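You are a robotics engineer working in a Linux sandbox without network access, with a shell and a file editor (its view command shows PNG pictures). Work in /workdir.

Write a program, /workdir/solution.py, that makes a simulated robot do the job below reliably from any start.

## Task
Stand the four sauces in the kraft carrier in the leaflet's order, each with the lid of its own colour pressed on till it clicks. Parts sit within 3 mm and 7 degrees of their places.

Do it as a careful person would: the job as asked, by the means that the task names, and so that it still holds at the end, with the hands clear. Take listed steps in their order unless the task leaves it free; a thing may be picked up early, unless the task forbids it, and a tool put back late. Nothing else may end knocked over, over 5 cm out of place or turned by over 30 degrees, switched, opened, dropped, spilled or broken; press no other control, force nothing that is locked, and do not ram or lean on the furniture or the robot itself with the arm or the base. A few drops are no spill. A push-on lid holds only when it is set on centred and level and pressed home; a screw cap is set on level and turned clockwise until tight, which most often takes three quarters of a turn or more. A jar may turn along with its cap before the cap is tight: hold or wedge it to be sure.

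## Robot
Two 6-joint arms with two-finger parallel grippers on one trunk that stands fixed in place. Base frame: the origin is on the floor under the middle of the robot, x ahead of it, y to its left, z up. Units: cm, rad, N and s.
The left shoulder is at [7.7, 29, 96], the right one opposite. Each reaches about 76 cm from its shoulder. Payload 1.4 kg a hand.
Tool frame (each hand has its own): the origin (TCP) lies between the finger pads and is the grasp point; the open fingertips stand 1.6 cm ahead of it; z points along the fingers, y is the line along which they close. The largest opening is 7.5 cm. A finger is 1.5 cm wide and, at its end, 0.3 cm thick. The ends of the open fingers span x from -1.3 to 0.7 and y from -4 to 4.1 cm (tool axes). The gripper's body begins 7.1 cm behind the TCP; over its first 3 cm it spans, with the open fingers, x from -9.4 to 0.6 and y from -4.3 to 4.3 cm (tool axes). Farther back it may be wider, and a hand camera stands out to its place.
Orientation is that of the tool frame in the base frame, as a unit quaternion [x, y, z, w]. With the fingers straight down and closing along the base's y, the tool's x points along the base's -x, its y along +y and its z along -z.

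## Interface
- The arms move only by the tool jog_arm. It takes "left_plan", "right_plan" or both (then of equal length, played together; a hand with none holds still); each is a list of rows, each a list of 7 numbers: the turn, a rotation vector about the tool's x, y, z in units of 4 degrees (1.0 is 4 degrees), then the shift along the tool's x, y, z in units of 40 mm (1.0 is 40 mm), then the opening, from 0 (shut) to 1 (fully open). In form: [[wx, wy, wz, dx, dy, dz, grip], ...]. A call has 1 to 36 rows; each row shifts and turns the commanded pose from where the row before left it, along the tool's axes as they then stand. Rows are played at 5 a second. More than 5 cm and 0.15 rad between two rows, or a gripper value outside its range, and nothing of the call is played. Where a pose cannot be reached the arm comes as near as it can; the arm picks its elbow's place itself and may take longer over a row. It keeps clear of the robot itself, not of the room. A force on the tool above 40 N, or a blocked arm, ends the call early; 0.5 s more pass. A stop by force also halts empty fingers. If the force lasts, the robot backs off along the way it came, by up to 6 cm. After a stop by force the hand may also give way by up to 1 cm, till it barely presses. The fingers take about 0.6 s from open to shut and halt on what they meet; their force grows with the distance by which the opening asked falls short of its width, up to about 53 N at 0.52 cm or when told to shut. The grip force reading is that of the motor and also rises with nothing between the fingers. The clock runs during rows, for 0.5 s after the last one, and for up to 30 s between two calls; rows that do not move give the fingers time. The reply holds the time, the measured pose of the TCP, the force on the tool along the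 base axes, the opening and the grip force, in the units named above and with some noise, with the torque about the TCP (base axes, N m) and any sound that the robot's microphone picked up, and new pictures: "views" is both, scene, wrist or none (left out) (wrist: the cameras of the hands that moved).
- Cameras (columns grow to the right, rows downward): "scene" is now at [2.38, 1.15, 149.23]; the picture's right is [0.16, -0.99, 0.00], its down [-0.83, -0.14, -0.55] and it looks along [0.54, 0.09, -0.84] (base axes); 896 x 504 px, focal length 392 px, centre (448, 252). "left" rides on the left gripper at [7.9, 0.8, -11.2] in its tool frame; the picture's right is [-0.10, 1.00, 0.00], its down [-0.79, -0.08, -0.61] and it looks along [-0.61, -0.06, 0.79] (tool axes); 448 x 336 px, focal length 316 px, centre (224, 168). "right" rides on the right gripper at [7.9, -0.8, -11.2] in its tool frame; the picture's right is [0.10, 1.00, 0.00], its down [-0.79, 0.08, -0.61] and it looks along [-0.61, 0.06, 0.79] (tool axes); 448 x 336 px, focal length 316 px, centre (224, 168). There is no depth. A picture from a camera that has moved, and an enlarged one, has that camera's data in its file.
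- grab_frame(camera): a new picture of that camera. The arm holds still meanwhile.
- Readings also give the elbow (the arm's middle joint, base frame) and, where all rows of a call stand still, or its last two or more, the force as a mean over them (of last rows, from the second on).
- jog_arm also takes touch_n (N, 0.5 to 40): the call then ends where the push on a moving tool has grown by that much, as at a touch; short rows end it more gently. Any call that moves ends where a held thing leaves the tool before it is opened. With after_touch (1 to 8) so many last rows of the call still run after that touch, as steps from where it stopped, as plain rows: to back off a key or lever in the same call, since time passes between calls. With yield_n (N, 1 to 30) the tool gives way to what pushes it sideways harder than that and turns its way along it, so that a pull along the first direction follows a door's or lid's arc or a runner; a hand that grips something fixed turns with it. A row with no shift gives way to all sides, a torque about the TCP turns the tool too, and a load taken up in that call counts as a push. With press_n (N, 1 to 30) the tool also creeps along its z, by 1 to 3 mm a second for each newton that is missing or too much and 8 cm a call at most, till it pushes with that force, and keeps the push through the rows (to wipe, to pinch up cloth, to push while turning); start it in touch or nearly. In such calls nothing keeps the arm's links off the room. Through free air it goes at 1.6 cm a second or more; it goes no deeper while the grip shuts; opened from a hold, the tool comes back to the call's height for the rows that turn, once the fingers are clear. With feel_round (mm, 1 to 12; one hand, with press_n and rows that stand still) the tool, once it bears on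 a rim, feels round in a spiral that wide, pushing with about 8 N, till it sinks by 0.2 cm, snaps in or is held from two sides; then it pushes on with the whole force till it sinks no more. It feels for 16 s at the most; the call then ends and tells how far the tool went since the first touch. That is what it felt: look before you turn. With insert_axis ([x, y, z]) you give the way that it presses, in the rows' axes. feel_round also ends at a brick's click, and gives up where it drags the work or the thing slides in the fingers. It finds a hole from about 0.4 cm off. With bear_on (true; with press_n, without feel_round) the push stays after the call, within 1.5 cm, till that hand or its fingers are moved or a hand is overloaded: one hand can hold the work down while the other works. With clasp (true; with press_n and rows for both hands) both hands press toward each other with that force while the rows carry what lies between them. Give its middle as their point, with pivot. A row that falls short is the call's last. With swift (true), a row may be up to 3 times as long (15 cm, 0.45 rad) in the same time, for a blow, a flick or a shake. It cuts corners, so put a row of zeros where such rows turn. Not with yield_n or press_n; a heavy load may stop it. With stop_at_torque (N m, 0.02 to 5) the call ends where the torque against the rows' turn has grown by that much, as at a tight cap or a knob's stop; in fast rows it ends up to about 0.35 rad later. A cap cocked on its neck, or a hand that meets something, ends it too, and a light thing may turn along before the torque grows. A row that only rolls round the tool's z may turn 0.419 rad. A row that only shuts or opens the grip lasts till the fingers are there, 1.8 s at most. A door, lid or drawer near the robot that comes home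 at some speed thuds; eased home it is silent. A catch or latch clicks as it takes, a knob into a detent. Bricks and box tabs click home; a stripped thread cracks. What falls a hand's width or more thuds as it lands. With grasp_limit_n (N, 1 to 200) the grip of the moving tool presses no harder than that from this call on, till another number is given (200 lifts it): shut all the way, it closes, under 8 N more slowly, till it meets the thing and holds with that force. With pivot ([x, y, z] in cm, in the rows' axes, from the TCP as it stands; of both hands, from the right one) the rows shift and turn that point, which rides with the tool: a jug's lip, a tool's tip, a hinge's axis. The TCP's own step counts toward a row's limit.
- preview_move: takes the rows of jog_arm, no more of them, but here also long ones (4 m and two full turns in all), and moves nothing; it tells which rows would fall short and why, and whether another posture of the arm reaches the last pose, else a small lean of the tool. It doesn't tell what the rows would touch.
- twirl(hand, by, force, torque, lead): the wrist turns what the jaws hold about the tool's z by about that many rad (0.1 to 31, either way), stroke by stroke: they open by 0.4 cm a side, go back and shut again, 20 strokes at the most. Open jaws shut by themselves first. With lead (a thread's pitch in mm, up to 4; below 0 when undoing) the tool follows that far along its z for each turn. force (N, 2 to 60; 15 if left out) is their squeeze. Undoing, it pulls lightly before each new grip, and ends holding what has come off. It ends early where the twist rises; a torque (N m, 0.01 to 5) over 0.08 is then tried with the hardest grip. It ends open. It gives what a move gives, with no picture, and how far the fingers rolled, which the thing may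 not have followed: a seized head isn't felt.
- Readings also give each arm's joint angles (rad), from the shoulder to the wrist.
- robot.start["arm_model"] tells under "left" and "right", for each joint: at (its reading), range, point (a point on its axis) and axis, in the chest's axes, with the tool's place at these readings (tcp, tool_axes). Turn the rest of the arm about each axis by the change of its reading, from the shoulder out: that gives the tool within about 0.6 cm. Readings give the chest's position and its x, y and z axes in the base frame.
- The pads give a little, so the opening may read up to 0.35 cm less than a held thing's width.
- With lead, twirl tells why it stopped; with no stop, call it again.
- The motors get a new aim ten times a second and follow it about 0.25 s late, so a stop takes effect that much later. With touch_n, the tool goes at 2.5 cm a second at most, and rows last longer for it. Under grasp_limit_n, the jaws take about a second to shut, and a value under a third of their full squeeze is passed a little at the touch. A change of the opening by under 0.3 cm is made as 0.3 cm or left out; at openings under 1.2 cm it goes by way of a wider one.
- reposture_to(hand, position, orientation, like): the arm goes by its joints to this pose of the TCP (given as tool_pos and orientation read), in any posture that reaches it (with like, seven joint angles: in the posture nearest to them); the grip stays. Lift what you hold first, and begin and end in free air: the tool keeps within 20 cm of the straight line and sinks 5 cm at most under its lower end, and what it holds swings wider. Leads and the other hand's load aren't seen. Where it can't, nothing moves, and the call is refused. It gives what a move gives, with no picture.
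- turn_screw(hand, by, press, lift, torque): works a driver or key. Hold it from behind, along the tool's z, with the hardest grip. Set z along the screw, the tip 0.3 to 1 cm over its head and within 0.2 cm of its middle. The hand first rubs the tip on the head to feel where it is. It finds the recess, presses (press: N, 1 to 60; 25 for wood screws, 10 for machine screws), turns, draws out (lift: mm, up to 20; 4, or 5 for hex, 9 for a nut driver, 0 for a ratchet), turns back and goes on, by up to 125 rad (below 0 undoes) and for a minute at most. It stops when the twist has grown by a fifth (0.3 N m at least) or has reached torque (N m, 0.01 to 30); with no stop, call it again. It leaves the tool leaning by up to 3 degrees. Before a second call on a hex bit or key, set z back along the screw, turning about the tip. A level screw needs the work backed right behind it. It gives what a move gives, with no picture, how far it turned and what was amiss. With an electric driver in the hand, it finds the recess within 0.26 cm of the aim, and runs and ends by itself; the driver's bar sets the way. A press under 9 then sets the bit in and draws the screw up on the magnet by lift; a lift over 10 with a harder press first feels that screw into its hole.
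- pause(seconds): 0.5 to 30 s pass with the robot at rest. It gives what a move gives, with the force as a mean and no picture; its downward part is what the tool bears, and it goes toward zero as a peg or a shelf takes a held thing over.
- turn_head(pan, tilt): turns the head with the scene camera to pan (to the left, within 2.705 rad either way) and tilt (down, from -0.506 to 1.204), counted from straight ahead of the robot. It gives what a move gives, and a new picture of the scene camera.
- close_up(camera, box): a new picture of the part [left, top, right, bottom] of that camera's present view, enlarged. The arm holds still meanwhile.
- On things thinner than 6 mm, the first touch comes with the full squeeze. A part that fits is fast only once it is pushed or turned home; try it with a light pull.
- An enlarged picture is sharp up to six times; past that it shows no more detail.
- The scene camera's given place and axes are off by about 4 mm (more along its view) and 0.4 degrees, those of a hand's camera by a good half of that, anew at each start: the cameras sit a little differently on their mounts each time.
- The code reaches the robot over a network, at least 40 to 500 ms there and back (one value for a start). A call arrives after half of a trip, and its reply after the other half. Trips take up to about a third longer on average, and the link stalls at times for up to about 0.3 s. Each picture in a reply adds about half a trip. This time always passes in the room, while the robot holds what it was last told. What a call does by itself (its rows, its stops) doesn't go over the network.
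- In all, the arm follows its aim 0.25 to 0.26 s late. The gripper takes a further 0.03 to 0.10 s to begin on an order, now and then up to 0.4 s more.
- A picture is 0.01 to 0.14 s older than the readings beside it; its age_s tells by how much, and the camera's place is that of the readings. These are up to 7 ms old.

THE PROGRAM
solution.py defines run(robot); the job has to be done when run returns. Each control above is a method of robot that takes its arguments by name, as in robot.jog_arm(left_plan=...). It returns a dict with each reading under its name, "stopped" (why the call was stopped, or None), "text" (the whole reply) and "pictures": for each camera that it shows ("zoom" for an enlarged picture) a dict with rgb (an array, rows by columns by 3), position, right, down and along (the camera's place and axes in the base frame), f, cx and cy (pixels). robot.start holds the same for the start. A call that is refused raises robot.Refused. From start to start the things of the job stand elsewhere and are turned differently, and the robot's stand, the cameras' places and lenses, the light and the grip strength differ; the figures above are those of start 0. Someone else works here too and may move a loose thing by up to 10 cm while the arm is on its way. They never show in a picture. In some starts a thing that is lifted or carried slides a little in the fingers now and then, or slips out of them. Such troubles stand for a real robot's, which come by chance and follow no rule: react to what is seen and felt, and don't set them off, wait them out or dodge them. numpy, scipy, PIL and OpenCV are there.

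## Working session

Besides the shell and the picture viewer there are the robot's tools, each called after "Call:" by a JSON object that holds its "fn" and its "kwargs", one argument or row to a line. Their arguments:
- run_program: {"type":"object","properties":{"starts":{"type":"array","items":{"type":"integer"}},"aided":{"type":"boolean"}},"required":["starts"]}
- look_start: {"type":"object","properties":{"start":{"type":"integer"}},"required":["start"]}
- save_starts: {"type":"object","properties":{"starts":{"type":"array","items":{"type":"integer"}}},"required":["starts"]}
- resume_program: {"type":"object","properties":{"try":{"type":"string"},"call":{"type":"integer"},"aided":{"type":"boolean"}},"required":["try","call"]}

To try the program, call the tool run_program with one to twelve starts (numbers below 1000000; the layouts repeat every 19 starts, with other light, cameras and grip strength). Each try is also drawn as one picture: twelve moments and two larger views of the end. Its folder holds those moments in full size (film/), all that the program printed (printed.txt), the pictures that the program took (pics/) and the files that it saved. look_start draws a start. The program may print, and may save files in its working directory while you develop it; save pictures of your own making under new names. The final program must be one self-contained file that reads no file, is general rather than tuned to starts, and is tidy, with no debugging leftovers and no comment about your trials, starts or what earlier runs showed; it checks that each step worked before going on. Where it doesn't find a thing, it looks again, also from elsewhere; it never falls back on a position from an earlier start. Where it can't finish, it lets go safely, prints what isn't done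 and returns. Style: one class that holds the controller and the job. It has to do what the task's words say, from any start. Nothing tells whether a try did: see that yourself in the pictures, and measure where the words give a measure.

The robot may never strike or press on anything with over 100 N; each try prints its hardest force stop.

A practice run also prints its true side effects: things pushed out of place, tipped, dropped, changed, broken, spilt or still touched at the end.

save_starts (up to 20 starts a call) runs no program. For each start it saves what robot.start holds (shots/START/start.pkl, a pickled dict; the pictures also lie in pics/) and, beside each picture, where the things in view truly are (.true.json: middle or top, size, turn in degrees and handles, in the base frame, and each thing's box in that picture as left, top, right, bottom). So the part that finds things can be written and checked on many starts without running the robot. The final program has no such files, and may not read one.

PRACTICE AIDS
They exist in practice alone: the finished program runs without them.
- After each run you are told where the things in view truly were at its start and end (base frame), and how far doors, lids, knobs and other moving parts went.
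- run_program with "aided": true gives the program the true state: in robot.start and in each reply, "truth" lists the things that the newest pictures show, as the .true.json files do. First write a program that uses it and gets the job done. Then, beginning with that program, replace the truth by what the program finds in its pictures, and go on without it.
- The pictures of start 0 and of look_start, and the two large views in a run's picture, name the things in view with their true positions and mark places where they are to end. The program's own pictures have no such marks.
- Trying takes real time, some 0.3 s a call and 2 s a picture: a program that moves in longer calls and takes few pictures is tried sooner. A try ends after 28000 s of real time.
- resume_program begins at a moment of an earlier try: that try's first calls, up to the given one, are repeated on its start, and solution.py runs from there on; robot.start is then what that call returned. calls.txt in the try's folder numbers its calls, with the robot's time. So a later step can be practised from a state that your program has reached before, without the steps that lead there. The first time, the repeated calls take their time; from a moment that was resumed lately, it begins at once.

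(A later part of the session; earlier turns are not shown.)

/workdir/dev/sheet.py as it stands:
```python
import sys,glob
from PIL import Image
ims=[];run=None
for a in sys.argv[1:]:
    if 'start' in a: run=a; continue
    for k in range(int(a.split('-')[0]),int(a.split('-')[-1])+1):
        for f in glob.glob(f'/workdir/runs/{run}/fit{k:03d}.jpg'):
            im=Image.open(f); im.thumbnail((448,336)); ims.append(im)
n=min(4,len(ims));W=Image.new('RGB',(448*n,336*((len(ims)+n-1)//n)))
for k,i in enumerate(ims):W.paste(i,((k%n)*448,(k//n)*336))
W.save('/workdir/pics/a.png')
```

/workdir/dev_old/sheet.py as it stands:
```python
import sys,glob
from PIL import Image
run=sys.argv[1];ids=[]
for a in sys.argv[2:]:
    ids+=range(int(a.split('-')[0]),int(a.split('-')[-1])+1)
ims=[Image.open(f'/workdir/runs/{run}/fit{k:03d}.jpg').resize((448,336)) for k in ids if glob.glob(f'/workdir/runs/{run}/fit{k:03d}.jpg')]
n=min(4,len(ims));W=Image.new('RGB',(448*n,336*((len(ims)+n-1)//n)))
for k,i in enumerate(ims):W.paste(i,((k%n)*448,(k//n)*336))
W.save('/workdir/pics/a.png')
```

Call:
{"fn": "run_program", "kwargs": {
  "starts": [0,1,7,13],
  "aided": true
}}

```text
start 0: the program ran to its end; ended at 407 s after 265 calls; force stops 0; side effects: none; picture: runs/011_start0/film.png
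truly, at the start (base frame, cm): kraft cup carrier middle [57.5, -0.3, 77.0], turned -93.0 degrees; yellow mustard sauce portion middle [45.5, 24.5, 78.1], turned -90.0 degrees; green herb sauce portion middle [53.5, 32.5, 78.1], turned -90.0 degrees; black soy sauce portion middle [45.5, 32.5, 78.1], turned -90.0 degrees; red sauce lid middle [60.2, -23.0, 76.9], turned -101.0 degrees; yellow sauce lid middle [50.8, -29.4, 76.9], turned -101.0 degrees; green sauce lid middle [58.6, -30.9, 76.9], turned -101.0 degrees; black sauce lid middle [52.3, -21.5, 76.9], turned -101.0 degrees; scalloped lunch box right front flap middle [37.2, -58.7, 89.9], turned to 82.6 degrees (shut 0.0, open 90.0); scalloped lunch box front wall middle [46.3, -55.2, 91.3], turned to 71.9 degrees (shut 0.0, open 90.0); scalloped lunch box right wall middle [36.5, -62.9, 84.5], turned to 69.4 degrees (shut 0.0, open 90.0); scalloped lunch box left front flap middle [55.6, -58.0, 90.0], turned to 82.5 degrees (shut 0.0, open 90.0); white cup tray middle [49.5, 28.5, 76.4], turned -90.0 degrees; scalloped lunch box left wall middle [56.8, -62.1, 84.5], turned to 69.0 degrees (shut 0.0, open 90.0); scalloped lunch box back wall middle [46.9, -70.4, 77.0], turned to 57.3 degrees (shut 0.0, open 90.0); grey lid tray middle [55.5, -26.2, 76.4], turned -101.0 degrees
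truly, at the end (base frame, cm): kraft cup carrier middle [39.1, 0.1, 77.0], turned -92.0 degrees; red chilli sauce portion middle [39.5, 9.3, 78.0], turned -113.0 degrees; yellow mustard sauce portion middle [39.2, 3.1, 78.0], turned -135.0 degrees; green herb sauce portion middle [38.9, -3.1, 78.0], turned -149.0 degrees; black soy sauce portion middle [38.7, -9.2, 78.0], turned -150.0 degrees; red sauce lid middle [39.5, 9.3, 79.4], turned -61.0 degrees; yellow sauce lid middle [39.2, 3.1, 79.4], turned -45.0 degrees; green sauce lid middle [38.9, -3.1, 79.4], turned -49.0 degrees; black sauce lid middle [38.7, -9.2, 79.4], turned -67.0 degrees; scalloped lunch box right front flap middle [37.2, -58.7, 89.9], turned to 82.6 degrees (shut 0.0, open 90.0); scalloped lunch box front wall middle [46.3, -55.2, 91.3], turned to 71.9 degrees (shut 0.0, open 90.0); scalloped lunch box right wall middle [36.5, -62.9, 84.5], turned to 69.4 degrees (shut 0.0, open 90.0); scalloped lunch box middle [46.5, -60.3, 82.0], turned -178.0 degrees; scalloped lunch box left front flap middle [55.6, -58.0, 90.0], turned to 82.5 degrees (shut 0.0, open 90.0); white cup tray middle [49.5, 28.5, 76.4], turned -90.0 degrees; scalloped lunch box left wall middle [56.8, -62.1, 84.5], turned to 69.0 degrees (shut 0.0, open 90.0)
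truly, parts that move: scalloped lunch box right front flap turns from 0 (shut) to 90 (open) degrees: 82.6 at the start, 82.6 to 82.6 on the way, 82.6 at the end; scalloped lunch box front wall turns from 0 (shut) to 90 (open) degrees: 71.9 at the start, 71.9 to 71.9 on the way, 71.9 at the end; scalloped lunch box right wall turns from 0 (shut) to 90 (open) degrees: 69.4 at the start, 69.4 to 69.4 on the way, 69.4 at the end; scalloped lunch box left front flap turns from 0 (shut) to 90 (open) degrees: 82.5 at the start, 82.5 to 82.5 on the way, 82.5 at the end; scalloped lunch box left wall turns from 0 (shut) to 90 (open) degrees: 69 at the start, 69 to 69 on the way, 69 at the end; scalloped lunch box back wall turns from 0 (shut) to 90 (open) degrees: 57.3 at the start, 57.3 to 57.3 on the way, 57.3 at the end; box blank right back flap turns from 0 (shut) to 90 (open) degrees: 0 at the start, 0 to 0 on the way, 0 at the end; scalloped lunch box left back flap turns from 0 (shut) to 90 (open) degrees: 77.5 at the start, 77.5 to 77.5 on the way, 77.5 at the end

start 1: the program ran to its end; ended at 387 s after 238 calls; force stops 0; side effects: none; picture: runs/011_start1/film.png
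truly, at the start (base frame, cm): kraft cup carrier middle [47.6, -1.0, 77.0], turned 29.0 degrees; red chilli sauce portion middle [45.1, 15.0, 78.1], turned -178.0 degrees; yellow mustard sauce portion middle [34.6, 17.9, 78.1], turned -90.0 degrees; green herb sauce portion middle [41.4, 22.0, 78.1], turned 132.0 degrees; black soy sauce portion middle [34.6, 25.9, 78.1], turned -90.0 degrees; red sauce lid middle [47.7, -26.8, 76.9], turned -91.0 degrees; yellow sauce lid middle [39.5, -34.7, 76.9], turned -91.0 degrees; green sauce lid middle [47.5, -34.8, 76.9], turned -91.0 degrees; black sauce lid middle [39.7, -26.7, 76.9], turned -91.0 degrees; white cup tray middle [38.6, 21.9, 76.4], turned -90.0 degrees; grey lid tray middle [43.6, -30.7, 76.4], turned -91.0 degrees
truly, at the end (base frame, cm): kraft cup carrier middle [41.2, -1.3, 77.0], turned 30.0 degrees; red chilli sauce portion middle [49.3, 3.2, 78.0], turned 176.0 degrees; yellow mustard sauce portion middle [44.0, 0.2, 78.0], turned -69.0 degrees; green herb sauce portion middle [38.6, -3.0, 78.0], turned 148.0 degrees; black soy sauce portion middle [33.2, -6.0, 78.0], turned -88.0 degrees; red sauce lid middle [49.3, 3.2, 79.4], turned -63.0 degrees; yellow sauce lid middle [44.0, 0.2, 79.4], turned -46.0 degrees; green sauce lid middle [38.6, -3.0, 79.4], turned -49.0 degrees; black sauce lid middle [39.8, -26.4, 76.9], turned -91.0 degrees; scalloped lunch box front wall middle [36.3, -60.2, 91.3], turned to 71.9 degrees (shut 0.0, open 90.0); grey lid tray middle [43.7, -30.4, 76.4], turned -91.0 degrees; white cup tray middle [38.6, 21.9, 76.4], turned -90.0 degrees; rubber stamp middle [60.5, -54.5, 79.9], turned -82.0 degrees
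truly, parts that move: scalloped lunch box front wall turns from 0 (shut) to 90 (open) degrees: 71.9 at the start, 71.9 to 71.9 on the way, 71.9 at the end; scalloped lunch box right front flap turns from 0 (shut) to 90 (open) degrees: 82.6 at the start, 82.6 to 82.6 on the way, 82.6 at the end; scalloped lunch box right wall turns from 0 (shut) to 90 (open) degrees: 69.4 at the start, 69.4 to 69.4 on the way, 69.4 at the end; scalloped lunch box left front flap turns from 0 (shut) to 90 (open) degrees: 82.5 at the start, 82.5 to 82.5 on the way, 82.5 at the end; scalloped lunch box left wall turns from 0 (shut) to 90 (open) degrees: 69 at the start, 69 to 69 on the way, 69 at the end; box blank right back flap turns from 0 (shut) to 90 (open) degrees: 0 at the start, 0 to 0 on the way, 0 at the end

start 7: the program ran to its end; ended at 505 s after 322 calls; force stops 0; side effects: none; picture: runs/011_start7/film.png
truly, at the start (base frame, cm): kraft cup carrier middle [55.3, -2.3, 77.0], turned -16.0 degrees; red chilli sauce portion middle [47.2, 19.2, 78.1], turned -105.0 degrees; yellow mustard sauce portion middle [40.8, 19.0, 78.1], turned -90.0 degrees; green herb sauce portion middle [51.5, 28.9, 78.1], turned 83.0 degrees; black soy sauce portion middle [40.8, 27.0, 78.1], turned -90.0 degrees; red sauce lid middle [53.9, -28.2, 76.9], turned -95.0 degrees; yellow sauce lid middle [45.2, -35.5, 76.9], turned -95.0 degrees; green sauce lid middle [53.2, -36.1, 76.9], turned -95.0 degrees; black sauce lid middle [45.9, -27.5, 76.9], turned -95.0 degrees; scalloped lunch box right front flap middle [32.2, -63.7, 89.9], turned to 82.6 degrees (shut 0.0, open 90.0); scalloped lunch box front wall middle [41.3, -60.2, 91.3], turned to 71.9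 degrees (shut 0.0, open 90.0); scalloped lunch box right wall middle [31.5, -67.9, 84.5], turned to 69.4 degrees (shut 0.0, open 90.0); scalloped lunch box left front flap middle [50.6, -62.9, 90.0], turned to 82.5 degrees (shut 0.0, open 90.0); white cup tray middle [44.8, 23.0, 76.4], turned -90.0 degrees; scalloped lunch box left wall middle [51.8, -67.1, 84.5], turned to 69.0 degrees (shut 0.0, open 90.0); grey lid tray middle [49.5, -31.8, 76.4], turned -95.0 degrees
truly, at the end (base frame, cm): kraft cup carrier middle [39.9, -6.0, 77.0], turned 45.0 degrees; red chilli sauce portion middle [46.5, 0.6, 78.0], turned -124.0 degrees; yellow mustard sauce portion middle [42.1, -3.9, 78.0], turned -69.0 degrees; green herb sauce portion middle [37.8, -8.3, 78.0], turned -8.0 degrees; black soy sauce portion middle [33.3, -12.7, 78.0], turned 172.0 degrees; red sauce lid middle [46.5, 0.6, 79.4], turned -59.0 degrees; yellow sauce lid middle [42.1, -3.9, 79.4], turned -48.0 degrees; green sauce lid middle [37.8, -8.3, 79.4], turned -48.0 degrees; black sauce lid middle [33.3, -12.7, 79.4], turned -70.0 degrees; scalloped lunch box right front flap middle [32.2, -63.7, 89.9], turned to 82.6 degrees (shut 0.0, open 90.0); scalloped lunch box front wall middle [41.3, -60.2, 91.3], turned to 71.9 degrees (shut 0.0, open 90.0); scalloped lunch box right wall middle [31.5, -67.9, 84.5], turned to 69.4 degrees (shut 0.0, open 90.0); scalloped lunch box left front flap middle [50.6, -62.9, 90.0], turned to 82.5 degrees (shut 0.0, open 90.0); white cup tray middle [44.8, 23.0, 76.4], turned -90.0 degrees; grey lid tray middle [49.5, -31.8, 76.4], turned -95.0 degrees; scalloped lunch box left wall middle [51.8, -67.1, 84.5], turned to 69.0 degrees (shut 0.0, open 90.0)
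truly, parts that move: scalloped lunch box right front flap turns from 0 (shut) to 90 (open) degrees: 82.6 at the start, 82.6 to 82.6 on the way, 82.6 at the end; scalloped lunch box front wall turns from 0 (shut) to 90 (open) degrees: 71.9 at the start, 71.9 to 71.9 on the way, 71.9 at the end; scalloped lunch box right wall turns from 0 (shut) to 90 (open) degrees: 69.4 at the start, 69.4 to 69.4 on the way, 69.4 at the end; scalloped lunch box left front flap turns from 0 (shut) to 90 (open) degrees: 82.5 at the start, 82.5 to 82.5 on the way, 82.5 at the end; scalloped lunch box left wall turns from 0 (shut) to 90 (open) degrees: 69 at the start, 69 to 69 on the way, 69 at the end; scalloped lunch box back wall turns from 0 (shut) to 90 (open) degrees: 57.3 at the start, 57.3 to 57.3 on the way, 57.3 at the end; box blank right back flap turns from 0 (shut) to 90 (open) degrees: 0 at the start, 0 to 0 on the way, 0 at the end

start 13: the program ran to its end; ended at 555 s after 372 calls; force stops 0; side effects: none; picture: runs/011_start13/film.png
truly, at the start (base frame, cm): kraft cup carrier middle [55.7, -0.8, 77.0], turned 148.0 degrees; red chilli sauce portion middle [54.5, 18.1, 78.1], turned 25.0 degrees; yellow mustard sauce portion middle [43.9, 17.5, 78.1], turned -80.0 degrees; green herb sauce portion middle [50.5, 26.7, 78.1], turned -80.0 degrees; black soy sauce portion middle [42.6, 25.3, 78.1], turned -80.0 degrees; red sauce lid middle [58.5, -27.5, 76.9], turned -81.0 degrees; yellow sauce lid middle [51.8, -36.6, 76.9], turned -81.0 degrees; green sauce lid middle [59.7, -35.4, 76.9], turned -81.0 degrees; black sauce lid middle [50.6, -28.7, 76.9], turned -81.0 degrees; scalloped lunch box right front flap middle [37.2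, -63.7, 89.9], turned to 82.6 degrees (shut 0.0, open 90.0); scalloped lunch box front wall middle [46.3, -60.2, 91.3], turned to 71.9 degrees (shut 0.0, open 90.0); scalloped lunch box right wall middle [36.5, -67.9, 84.5], turned to 69.4 degrees (shut 0.0, open 90.0); white cup tray middle [47.2, 22.1, 76.4], turned -80.0 degrees; scalloped lunch box left front flap middle [55.6, -63.0, 90.0], turned to 82.5 degrees (shut 0.0, open 90.0); scalloped lunch box left wall middle [56.8, -67.1, 84.5], turned to 69.0 degrees (shut 0.0, open 90.0); grey lid tray middle [55.1, -32.0, 76.4], turned -81.0 degrees
truly, at the end (base frame, cm): kraft cup carrier middle [37.1, -3.3, 77.0], turned 88.0 degrees; yellow mustard sauce portion middle [37.4, -0.1, 78.0], turned -105.0 degrees; green herb sauce portion middle [37.0, -6.4, 78.0], turned -125.0 degrees; black soy sauce portion middle [36.8, -12.6, 78.0], turned -126.0 degrees; red sauce lid middle [37.5, 6.0, 79.4], turned -34.0 degrees; yellow sauce lid middle [37.4, -0.1, 79.4], turned -17.0 degrees; green sauce lid middle [37.0, -6.4, 79.4], turned -23.0 degrees; black sauce lid middle [36.8, -12.6, 79.4], turned -22.0 degrees; scalloped lunch box right front flap middle [37.2, -63.7, 89.9], turned to 82.6 degrees (shut 0.0, open 90.0); scalloped lunch box front wall middle [46.3, -60.2, 91.3], turned to 71.9 degrees (shut 0.0, open 90.0); scalloped lunch box right wall middle [36.5, -67.9, 84.5], turned to 69.4 degrees (shut 0.0, open 90.0); white cup tray middle [47.2, 22.1, 76.4], turned -80.0 degrees; scalloped lunch box left front flap middle [55.6, -63.0, 90.0], turned to 82.5 degrees (shut 0.0, open 90.0); grey lid tray middle [55.2, -31.8, 76.4], turned -81.0 degrees; scalloped lunch box left wall middle [56.8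, -67.1, 84.5], turned to 69.0 degrees (shut 0.0, open 90.0)
truly, parts that move: scalloped lunch box right front flap turns from 0 (shut) to 90 (open) degrees: 82.6 at the start, 82.6 to 82.6 on the way, 82.6 at the end; scalloped lunch box front wall turns from 0 (shut) to 90 (open) degrees: 71.9 at the start, 71.9 to 71.9 on the way, 71.9 at the end; scalloped lunch box right wall turns from 0 (shut) to 90 (open) degrees: 69.4 at the start, 69.4 to 69.4 on the way, 69.4 at the end; scalloped lunch box left front flap turns from 0 (shut) to 90 (open) degrees: 82.5 at the start, 82.5 to 82.5 on the way, 82.5 at the end; scalloped lunch box left wall turns from 0 (shut) to 90 (open) degrees: 69 at the start, 69 to 69 on the way, 69 at the end; box blank right back flap turns from 0 (shut) to 90 (open) degrees: 0 at the start, 0 to 0 on the way, 0 at the end; scalloped lunch box left back flap turns from 0 (shut) to 90 (open) degrees: 77.5 at the start, 77.5 to 77.5 on the way, 77.5 at the end; order box back wall turns from 0 (shut) to 90 (open) degrees: 90.7 at the start, 90.7 to 90.7 on the way, 90.7 at the end
```

```bash
cd /workdir/runs && for s in 0 1 7 13; do echo "== $s"; grep -E "Trouble|!!|Error|press|SLID|LEFT|PLAN none" 011_start$s/printed.txt | cut -c1-230; done
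```

```text
== 0
SLIDE 1.0s 65.13079834501814 ('left', array([-6.2 , -0.77,  0.61]), 2.1, array([39.89, -0.41, 78.  ]), -92, np.float64(51.96579815317485))
   SLID [-0.08  0.03  0.24] [ 8.09  1.13 -1.97]
  !! 149 jog_arm None {'heard': 'snap'}
   press True [(-4, -4, 3), (-4, -4, 7), (-4, -4, 8), (-2, -1, 12), (-5, -5, 14), (-5, -3, 18), (-4, -4, 2)]
   SLID [-0.22  0.03  0.03] [ 1.28 12.45 -0.09]
   SLID [ 0.16 -0.02  0.07] [ -1.17 -12.87   0.61]
   SLID [-0.05 -0.08  0.22] [ 4.2   1.56 -0.73]
  !! 183 jog_arm None {'heard': 'snap'}
   press True [(-5, -5, 4), (-4, -4, 4), (-4, -5, 8), (-3, -4, 10), (-3, -3, 13), (-3, -3, 16), (0, -1, 4)]
  !! 215 jog_arm None {'heard': 'snap'}
   press True [(1, 0, 8), (1, 0, 9), (0, -1, 5)]
  !! 255 jog_arm None {'heard': 'snap'}
   press True [(0, 3, 6), (2, 0, 10), (0, 1, 11), (0, 2, 15), (-3, 0, 17), (-3, -2, 5)]
Trouble: the yellow lid is not to be seen
LEFT []
== 1
SLIDE 0.1s 59.46063408939008 ('right', array([ 0.38, -0.  ,  0.76]), np.float64(6.6), array([39.62, -2.72, 78.  ]), -150, np.float64(52.49617577515015))
  !! 144 jog_arm None {'heard': 'snap'}
   press True [(3, 1, 7), (-4, -4, 8), (-5, -4, 11), (-3, -2, 16), (-6, -6, 3)]
   SLID [-0.25  0.01  0.04] [ 1.08 15.17  0.  ]
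   SLID [ 0.15 -0.    0.1 ] [ -0.78 -16.96   0.79]
  !! 176 jog_arm None {'heard': 'snap'}
   press True [(3, 3, 2), (4, 4, 4), (2, 2, 5), (2, 4, 7), (1, 3, 10), (1, 2, 12), (2, 3, 15), (1, 3, 17), (-2, -1, -2)]
Trouble: the carrier is not to be made out
  !! 210 jog_arm None {'heard': 'snap'}
   press True [(0, 1, 6), (-1, -2, 9), (-2, -2, 12), (2, 1, 16), (1, 0, 8)]
Trouble: the carrier is not to be made out
Trouble: the yellow cup is not to be seen
Trouble: the carrier is not to be made out
Trouble: the carrier is not to be made out
Trouble: the red cup is not to be seen
LEFT [('cup', 0), ('cup', 1), ('cup', 2), ('lid', 0), ('lid', 1), ('lid', 2), ('lid', 3)]
== 7
SLIDE 0.3s 68.67905448974257 ('left', array([-10.38,   0.  ,   0.76]), np.float64(6.6), array([38.32,  0.88, 78.  ]), -61, np.float64(52.379406596048426))
Trouble: the carrier has been moved
SLIDE 0.3s 68.46758733814175 ('right', array([-10.38,   0.  ,   0.76]), np.float64(6.6), array([41.12, -5.05, 78.  ]), 44, np.float64(52.31091089662172))
   SLID [-0.05 -0.    0.24] [ 2.43  0.03 -0.5 ]
   SLID [-0.01 -0.01  0.06] [ 0.21  0.55 -0.03]
  !! 158 jog_arm None {'heard': 'snap'}
   press True [(-3, -2, 6), (-2, -2, 8), (-4, -3, 11), (-2, -1, 15), (2, 1, 18), (-2, -2, 4)]
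   SLID [ 0.01 -0.04  0.15] [ 7.   -0.08 -1.28]
   SLID [ 0.01  0.03 -0.16] [-5.55  1.7  -1.06]
   press False [(2, 0, 7), (4, 2, 11), (3, 2, 13), (4, 2, 16), (-1, 0, 17), (0, -2, 20), (-2, -2, 24), (-2, -1, 26), (-1, -2, 27), (0, 0, 29), (-2, -2, 4)]
   SLID [-0.71  0.09  0.17] [-4.48  6.89  1.3 ]
   SLID [ 0.5  -0.05 -0.33] [-0.4  -8.72  0.07]
  !! 211 jog_arm None {'heard': 'snap'}
   press True [(-6, -3, 1), (-2, 0, 5), (1, 2, 7), (-1, -1, 9), (-1, 1, 13), (-3, -2, 16), (-2, -2, -1)]
   SLID [-0.26  0.03  0.09] [ 1.37 13.39 -0.04]
   SLID [ 0.18 -0.02  0.03] [ -1.37 -14.73   0.69]
   SLID [ 0.29 -0.07 -0.11] [ 6.24 -0.69 -1.23]
   press False [(-4, -3, 5), (-4, -4, 8), (-3, -3, 10), (-3, -2, 12), (-1, -1, 14), (-2, -2, 18), (0, -1, 20), (0, -1, 23), (0, 0, 25), (1, 0, 26), (-3, -2, -1)]
   SLID [-0.23  0.09 -0.29] [-6.81 20.99  1.42]
   SLID [ 0.05 -0.02 -0.03] [-1.16 -0.08  0.66]
  !! 261 jog_arm None {'heard': 'snap'}
   press True [(2, 0, 5), (1, 1, 9), (1, 0, 10), (1, 0, 13), (2, 1, 16), (0, -1, 6)]
   SLID [-0.36  0.01  0.2 ] [ 1.92 12.38 -0.13]
   SLID [0.13 0.   0.04] [ -0.82 -16.52   0.94]
   press False [(0, -1, 9), (0, -1, 11), (0, -1, 13), (1, -2, 18), (-1, -2, 21), (-1, 0, 23), (0, 0, 22), (-1, 0, 24), (0, 0, 27), (2, 0, 26), (-1, -3, 0)]
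   SLID [-0.52 -0.01 -0.78] [-2.85 14.01 -0.51]
   SLID [0.21 0.   0.01] [  1.03 -16.74  -0.82]
  !! 316 jog_arm None {'heard': 'snap'}
   press True [(-4, -3, 3), (-4, -1, 3), (-4, -2, 8), (-3, -1, 10), (-3, -1, 12), (-2, -1, 14), (-4, -2, 19), (-1, -1, 2)]
LEFT []
== 13
SLIDE 0.4s 67.17409809851452 ('left', array([-10.38,   0.  ,   0.76]), np.float64(6.6), array([35.45, -3.87, 78.  ]), -92, np.float64(52.077898827188115))
   SLID [-0.06 -0.02  0.11] [-0.68  0.48  0.1 ]
   SLID [-0.09 -0.02  0.16] [-0.34  0.15  0.06]
  !! 158 jog_arm None {'heard': 'snap'}
   press True [(6, 5, 5), (3, 2, 7), (4, 4, 10), (4, 4, 12), (3, 3, 13), (1, 1, 2)]
   SLID [-0.09 -0.   -0.24] [ 1.59 16.53  0.03]
   SLID [0.12 0.01 0.2 ] [ -0.81 -15.5    0.35]
   press False [(0, -1, 11), (-1, -2, 15), (0, -2, 17), (0, -1, 19), (-1, -2, 23), (-1, -2, 24), (-1, -2, 26), (0, -2, 28), (0, 0, 29), (1, 0, 33), (-2, -4, 9)]
   SLID [-0.45 -0.08  0.78] [-4.26 -0.58  0.77]
   press False [(-3, -1, 4), (-3, 0, 6), (-4, -2, 8), (-4, -3, 10), (-2, -1, 14), (-3, -2, 17), (-4, -3, 19), (-3, -2, 21), (-3, -2, 26), (-3, -1, 27), (-1, 1, 4)]
   SLID [-0.06  0.07 -0.64] [  4.09 -12.01  -1.15]
   SLID [ 0.28 -0.01 -0.29] [ 3.76 12.97  0.85]
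  !! 237 jog_arm None {'heard': 'snap'}
   press True [(3, 3, 3), (2, 3, 4), (3, 4, 7), (2, 4, 8), (3, 3, 11), (2, 2, 12), (1, 2, 15), (0, -1, 16), (1, 1, -2)]
   SLID [ 0.16 -0.03  0.04] [ 5.81 -3.55 -2.14]
   press False [(-5, -3, 4), (-3, -1, 7), (-3, -1, 8), (-3, -1, 12), (-4, -3, 16), (-3, -1, 18), (-1, 0, 20), (-2, -2, 23), (0, -1, 24), (-2, -1, 27), (0, 0, 3)]
   SLID [-0.31 -0.01  0.19] [-6.32  8.85  0.9 ]
   press False [(-1, 0, 8), (-2, -1, 11), (-1, -1, 12), (0, 0, 15), (-2, 0, 19), (-1, 0, 20), (-1, -1, 24), (0, 1, 24), (0, -1, 26), (0, 0, 29), (0, -2, 8)]
   SLID [-0.04  0.08 -0.4 ] [ -2.14 -14.34   1.32]
   SLID [ 0.    0.02 -0.06] [-1.21 -1.7  -0.09]
  !! 320 jog_arm None {'heard': 'snap'}
   press True [(-1, 1, 7), (-3, -1, 10), (-1, 0, 12), (0, 0, 16), (-1, 0, 8)]
   SLID [-0.78 -0.15  0.72] [-1.56 13.73 -0.05]
   SLID [ 0.75  0.15 -0.66] [  1.07 -14.35  -1.12]
   SLID [ 0.65  0.19 -0.34] [ 7.93 -3.96 -1.49]
   press False [(-4, -4, 6), (-4, -2, 8), (-3, -2, 12), (-3, -2, 14), (-3, -3, 17), (-2, -2, 20), (0, -1, 22), (-1, -1, 25), (-1, -2, 26), (0, 0, 29), (0, 0, 7)]
   SLID [-0.55 -0.26  0.33] [-4.11 11.54 -0.12]
  !! 366 jog_arm None {'heard': 'snap'}
   press True [(0, 0, 6), (0, -1, 9), (1, -1, 10), (-1, -1, 14), (-2, -2, 16), (0, 0, 6)]
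LEFT []
```

```bash
cd /workdir/runs && grep -n -B7 -A1 "SLID " 011_start7/printed.txt | grep -vE "drive" | sed -n 20,75p | cut -c1-140; grep -E "find_carrier|SURVEY|TRUE" 011_start1/printed.txt | tail -24 | cut -c1-220
```

```text
253- [199] slid c179 share 0.56 seen 1.00 dp [ 0.8   0.46 -0.71] dw [-0.44 -3.62  0.01]
254- [200] slid c179 share 0.42 seen 1.00 dp [ 0.68  0.4  -0.93] dw [-2.84  2.91  0.02]
255- [201] slid c179 share 0.57 seen 1.00 dp [ 0.29  0.17 -0.09] dw [ 4.45 -7.15  0.01]
256:   SLID [ 0.01 -0.04  0.15] [ 7.   -0.08 -1.28]
257- [202] sight_carrier c179 share 0.76 seen 0.26 dp [-0.    0.1   0.01] dw [-0.22 -0.53  0.04]
--
262-   nudge 3 [ 0.27 -0.2   1.21] -> [-0.02 -0.03  0.84]
264- [203] slid c184 share 0.71 seen 1.00 dp [0.02 0.06 0.08] dw [ 4.92  3.01 -0.02]
265- [204] slid c184 share 0.72 seen 1.00 dp [ 0.11  0.14 -0.01] dw [-0.   10.   -0.02]
266- [205] slid c184 share 0.74 seen 1.00 dp [-0.03 -0.01  0.16] dw [10.46 -5.34  0.01]
267- [206] slid c184 share 0.57 seen 1.00 dp [ 0.28  0.37 -0.29] dw [-3.89 14.73 -0.06]
268- [207] slid c184 share 0.58 seen 1.00 dp [0.21 0.17 0.07] dw [ 7.7  -1.49 -0.  ]
269:   SLID [ 0.01  0.03 -0.16] [-5.55  1.7  -1.06]
270- [208] sight_carrier c184 share 0.67 seen 0.28 dp [ 0.01  0.02 -0.06] dw [-0.18  0.51 -0.11]
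--
272-   press False [(2, 0, 7), (4, 2, 11), (3, 2, 13), (4, 2, 16), (-1, 0, 17), (0, -2, 20), (-2, -2, 24), (-2, -1, 26), (-1, -2, 27), (0, 0
274- [209] slid c197 share 0.68 seen 1.00 dp [ 0.54  0.5  -0.02] dw [-0.21  8.32  0.01]
275- [210] slid c197 share 0.50 seen 1.00 dp [-0.02  0.02  0.2 ] dw [1.87 5.54 0.02]
276- [211] slid c197 share 0.65 seen 1.00 dp [0.41 0.37 0.14] dw [ 5.45  0.3  -0.01]
277- [212] slid c197 share 0.29 seen 1.00 dp [ 0.02 -0.06 -0.04] dw [-0.38  0.38  0.  ]
278- [213] slid c197 share 0.65 seen 1.00 dp [0.24 0.2  0.27] dw [ 9.52 -5.89 -0.  ]
279:   SLID [-0.71  0.09  0.17] [-4.48  6.89  1.3 ]
280- [214] sight_carrier c197 share 0.76 seen 0.28 dp [-0.01 -0.04  0.04] dw [-0.65 -1.14  0.23]
281-   off [0.88 0.48 3.41] lean 9.4 F [2.6, 0.5, -1.8]
283- [215] slid c199 share 0.58 seen 1.00 dp [ 0.31 -0.01 -0.23] dw [-3.43  0.39  0.  ]
284- [216] slid c199 share 0.69 seen 1.00 dp [-0.45 -0.37  0.16] dw [-1.57  2.91 -0.  ]
285- [217] slid c199 share 0.56 seen 1.00 dp [-0.31 -0.3   0.26] dw [ 1.55 -4.68  0.  ]
286- [218] slid c199 share 0.68 seen 1.00 dp [-0.35 -0.3   0.07] dw [-6.12 10.98  0.02]
287- [219] slid c199 share 0.53 seen 1.00 dp [-0.38 -0.33  0.24] dw [  7.73 -11.28  -0.  ]
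288:   SLID [ 0.5  -0.05 -0.33] [-0.4  -8.72  0.07]
289- [220] sight_carrier c199 share 0.78 seen 0.27 dp [0.13 0.1  0.09] dw [0.52 1.18 0.15]
--
325- [236] slid c230 share 0.44 seen 1.00 dp [ 0.12  0.02 -0.25] dw [-3.7  -1.34  0.01]
326- [237] slid c230 share 0.39 seen 1.00 dp [-0.37 -0.39  0.05] dw [-3.63 -0.15  0.01]
327- [238] slid c230 share 0.57 seen 1.00 dp [ 0.8   0.45 -0.7 ] dw [ 0.33 -3.53  0.  ]
328- [239] slid c230 share 0.32 seen 1.00 dp [ 0.08 -0.14 -0.39] dw [0.05 2.08 0.  ]
329- [240] slid c230 share 0.60 seen 1.00 dp [ 0.21  0.17 -0.04] dw [ 4.78 -9.56  0.  ]
330:   SLID [-0.26  0.03  0.09] [ 1.37 13.39 -0.04]
331- [241] sight_carrier c230 share 0.57 seen 0.44 dp [0.09 0.83 0.49] dw [0.3  0.85 1.83]
--
333-   off [-0.24 -0.51  3.74] lean 13.0 F [-2.7, -3.5, -0.4]
335- [243] slid c232 share 0.64 seen 1.00 dp [-0.23 -0.26 -0.09] dw [ 4.35 -8.32 -0.02]
336- [244] slid c232 share 0.88 seen 1.00 dp [-0.11 -0.1  -0.1 ] dw [ 2.8  -1.39  0.  ]
337- [245] slid c232 share 0.49 seen 1.00 dp [ 0.16  0.07 -0.16] dw [ 4.28 -7.13 -0.  ]
338- [246] slid c232 share 0.81 seen 1.00 dp [-0.05 -0.05 -0.15] dw [-3.32  7.63 -0.  ]
339- [247] slid c232 share 0.32 seen 1.00 dp [-0.16 -0.06 -0.38] dw [  2.8  -10.46   0.01]
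340:   SLID [ 0.18 -0.02  0.03] [ -1.37 -14.73   0.69]
341- [248] sight_carrier c232 share 0.72 seen 0.39 dp [-0.1   0.16 -0.  ] dw [-0.11 -0.55 -0.49]
--
347-   nudge 4 [ 0.12 -0.42  1.43] -> [ 0.01 -0.02  1.54]
349- [249] slid c238 share 0.62 seen 1.00 dp [-0.22 -0.23  0.05] dw [-4.88 -4.15 -0.  ]
350- [250] slid c238 share 0.58 seen 1.00 dp [-0.14 -0.16 -0.04] dw [-11.68   2.98  -0.01]
351- [251] slid c238 share 0.56 seen 1.00 dp [ 0.65  0.35 -0.47] dw [-2.29 -2.56  0.  ]
352- [252] slid c238 share 0.43 seen 1.00 dp [ 0.3   0.11 -0.58] dw [-11.08   4.95  -0.16]
353- [253] slid c238 share 0.62 seen 1.00 dp [ 0.29  0.19 -0.06] dw [ 4.49 -7.07 -0.  ]
354:   SLID [ 0.29 -0.07 -0.11] [ 6.24 -0.69 -1.23]
 [162] find_carrier c150 share 0.77 seen 1.00 dp [ 0.21 -0.04 -0.79] dw [0.   0.03 0.05]
SURVEY c151 t=252 [40.79 -1.53 78.  ] -150 {0: ('lid', 'red'), 1: ('cup', 'yellow'), 2: ('cup', 'green'), 3: ('cup', 'black')} ['bl', 'gl', 'yl']
   TRUE carrier [41.2, -1.3, 77.0] 30.0 0 red_cup 0.01,-0.07,z78.0 t0 | yellow_cup 0.07,-0.10,z78.0 t0 | green_cup 0.05,-0.09,z78.0 t0 | black_cup 0.07,0.02,z78.0 t0 | red_lid 0.01,-0.07,z79.4 t0
 [192] find_carrier c182 share 0.08 seen 1.00 dp [-1.25 -0.76  2.91] dw [ 0.   -0.   -1.28]
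SURVEY c182 t=303 [40.79 -1.53 78.  ] -150 {0: ('lid', 'red'), 1: ('lid', 'yellow'), 2: ('cup', 'green'), 3: ('cup', 'black')} ['bl', 'gl']
   TRUE carrier [41.2, -1.3, 77.0] 30.0 0 red_cup -0.04,-0.15,z78.0 t0 | yellow_cup 0.07,-0.10,z78.0 t0 | green_cup 0.05,-0.09,z78.0 t0 | black_cup 0.02,-0.07,z78.0 t0 | red_lid -0.04,-0.15,z79.4 t0 | yellow_lid 0.07,-0.
 [193] find_carrier c186 share 0.66 seen 1.00 dp [ 0.1  -0.09 -0.82] dw [-0.01  0.03 -0.01]
SURVEY c188 t=309 [40.91 -1.55 78.  ] -150 {0: ('lid', 'red'), 1: ('lid', 'yellow'), 2: ('cup', 'green'), 3: ('cup', 'black')} ['bl', 'gl']
   TRUE carrier [41.2, -1.3, 77.0] 30.0 0 red_cup -0.04,-0.15,z78.0 t0 | yellow_cup 0.07,-0.10,z78.0 t0 | green_cup 0.05,-0.09,z78.0 t0 | black_cup 0.02,-0.07,z78.0 t0 | red_lid -0.04,-0.15,z79.4 t0 | yellow_lid 0.07,-0.
 [215] find_carrier c216 share 0.08 seen 1.00 dp [0.59 0.2  1.08] dw [ 0.01 -0.   -1.85]
SURVEY c216 t=357 [40.91 -1.55 78.  ] -150 {0: ('lid', 'red'), 1: ('lid', 'yellow'), 2: ('lid', 'green'), 3: ('cup', 'black')} ['bl']
   TRUE carrier [41.2, -1.3, 77.0] 30.0 0 red_cup -0.04,-0.15,z78.0 t0 | yellow_cup 0.07,-0.10,z78.0 t0 | green_cup -0.00,-0.17,z78.0 t0 | black_cup 0.02,-0.07,z78.0 t0 | red_lid -0.04,-0.15,z79.4 t0 | yellow_lid 0.07,-0
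 [216] find_carrier c220 share 0.62 seen 1.00 dp [ 0.14 -0.1  -0.83] dw [-0.01  0.02  0.03]
SURVEY c222 t=363 [40.94 -1.56 78.  ] -150 {0: ('lid', 'red'), 3: ('cup', 'black')} ['bl', 'yl']
   TRUE carrier [41.2, -1.3, 77.0] 30.0 0 red_cup -0.04,-0.15,z78.0 t0 | yellow_cup 0.07,-0.10,z78.0 t0 | green_cup -0.00,-0.17,z78.0 t0 | black_cup 0.02,-0.07,z78.0 t0 | red_lid -0.04,-0.15,z79.4 t0 | yellow_lid 0.07,-0
 [225] find_carrier c226 share 0.10 seen 1.00 dp [ 1.12 -0.08  0.58] dw [ 0.    0.   -4.36]
SURVEY c226 t=370 [40.94 -1.56 78.  ] -150 {0: ('lid', 'red'), 3: ('cup', 'black')} ['bl', 'yl']
   TRUE carrier [41.2, -1.3, 77.0] 30.0 0 red_cup -0.04,-0.15,z78.0 t0 | yellow_cup 0.07,-0.10,z78.0 t0 | green_cup -0.00,-0.17,z78.0 t0 | black_cup 0.02,-0.07,z78.0 t0 | red_lid -0.04,-0.15,z79.4 t0 | yellow_lid 0.07,-0
 [226] find_carrier c230 share 0.05 seen 1.00 dp [ 0.12 -1.53  1.23] dw [ 0.   -0.    0.86]
SURVEY c230 t=376 [40.94 -1.56 78.  ] -150 {0: ('lid', 'red'), 3: ('cup', 'black')} ['bl', 'yl']
   TRUE carrier [41.2, -1.3, 77.0] 30.0 0 red_cup -0.04,-0.15,z78.0 t0 | yellow_cup 0.07,-0.10,z78.0 t0 | green_cup -0.00,-0.17,z78.0 t0 | black_cup 0.02,-0.07,z78.0 t0 | red_lid -0.04,-0.15,z79.4 t0 | yellow_lid 0.07,-0
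 [227] find_carrier c234 share 0.56 seen 1.00 dp [ 0.13 -0.1  -0.81] dw [0.01 0.02 0.03]
SURVEY c236 t=381 [40.94 -1.56 78.  ] -150 {3: ('cup', 'black')} ['bl', 'yl']
   TRUE carrier [41.2, -1.3, 77.0] 30.0 0 red_cup -0.04,-0.15,z78.0 t0 | yellow_cup 0.07,-0.10,z78.0 t0 | green_cup -0.00,-0.17,z78.0 t0 | black_cup 0.02,-0.07,z78.0 t0 | red_lid -0.04,-0.15,z79.4 t0 | yellow_lid 0.07,-0
```

```bash
cd /workdir/dev && python3 sheet.py 011_start1 162 192 216 227 011_start7 201 205 213 216 240 244 253 241
```

```text
(no output)
```

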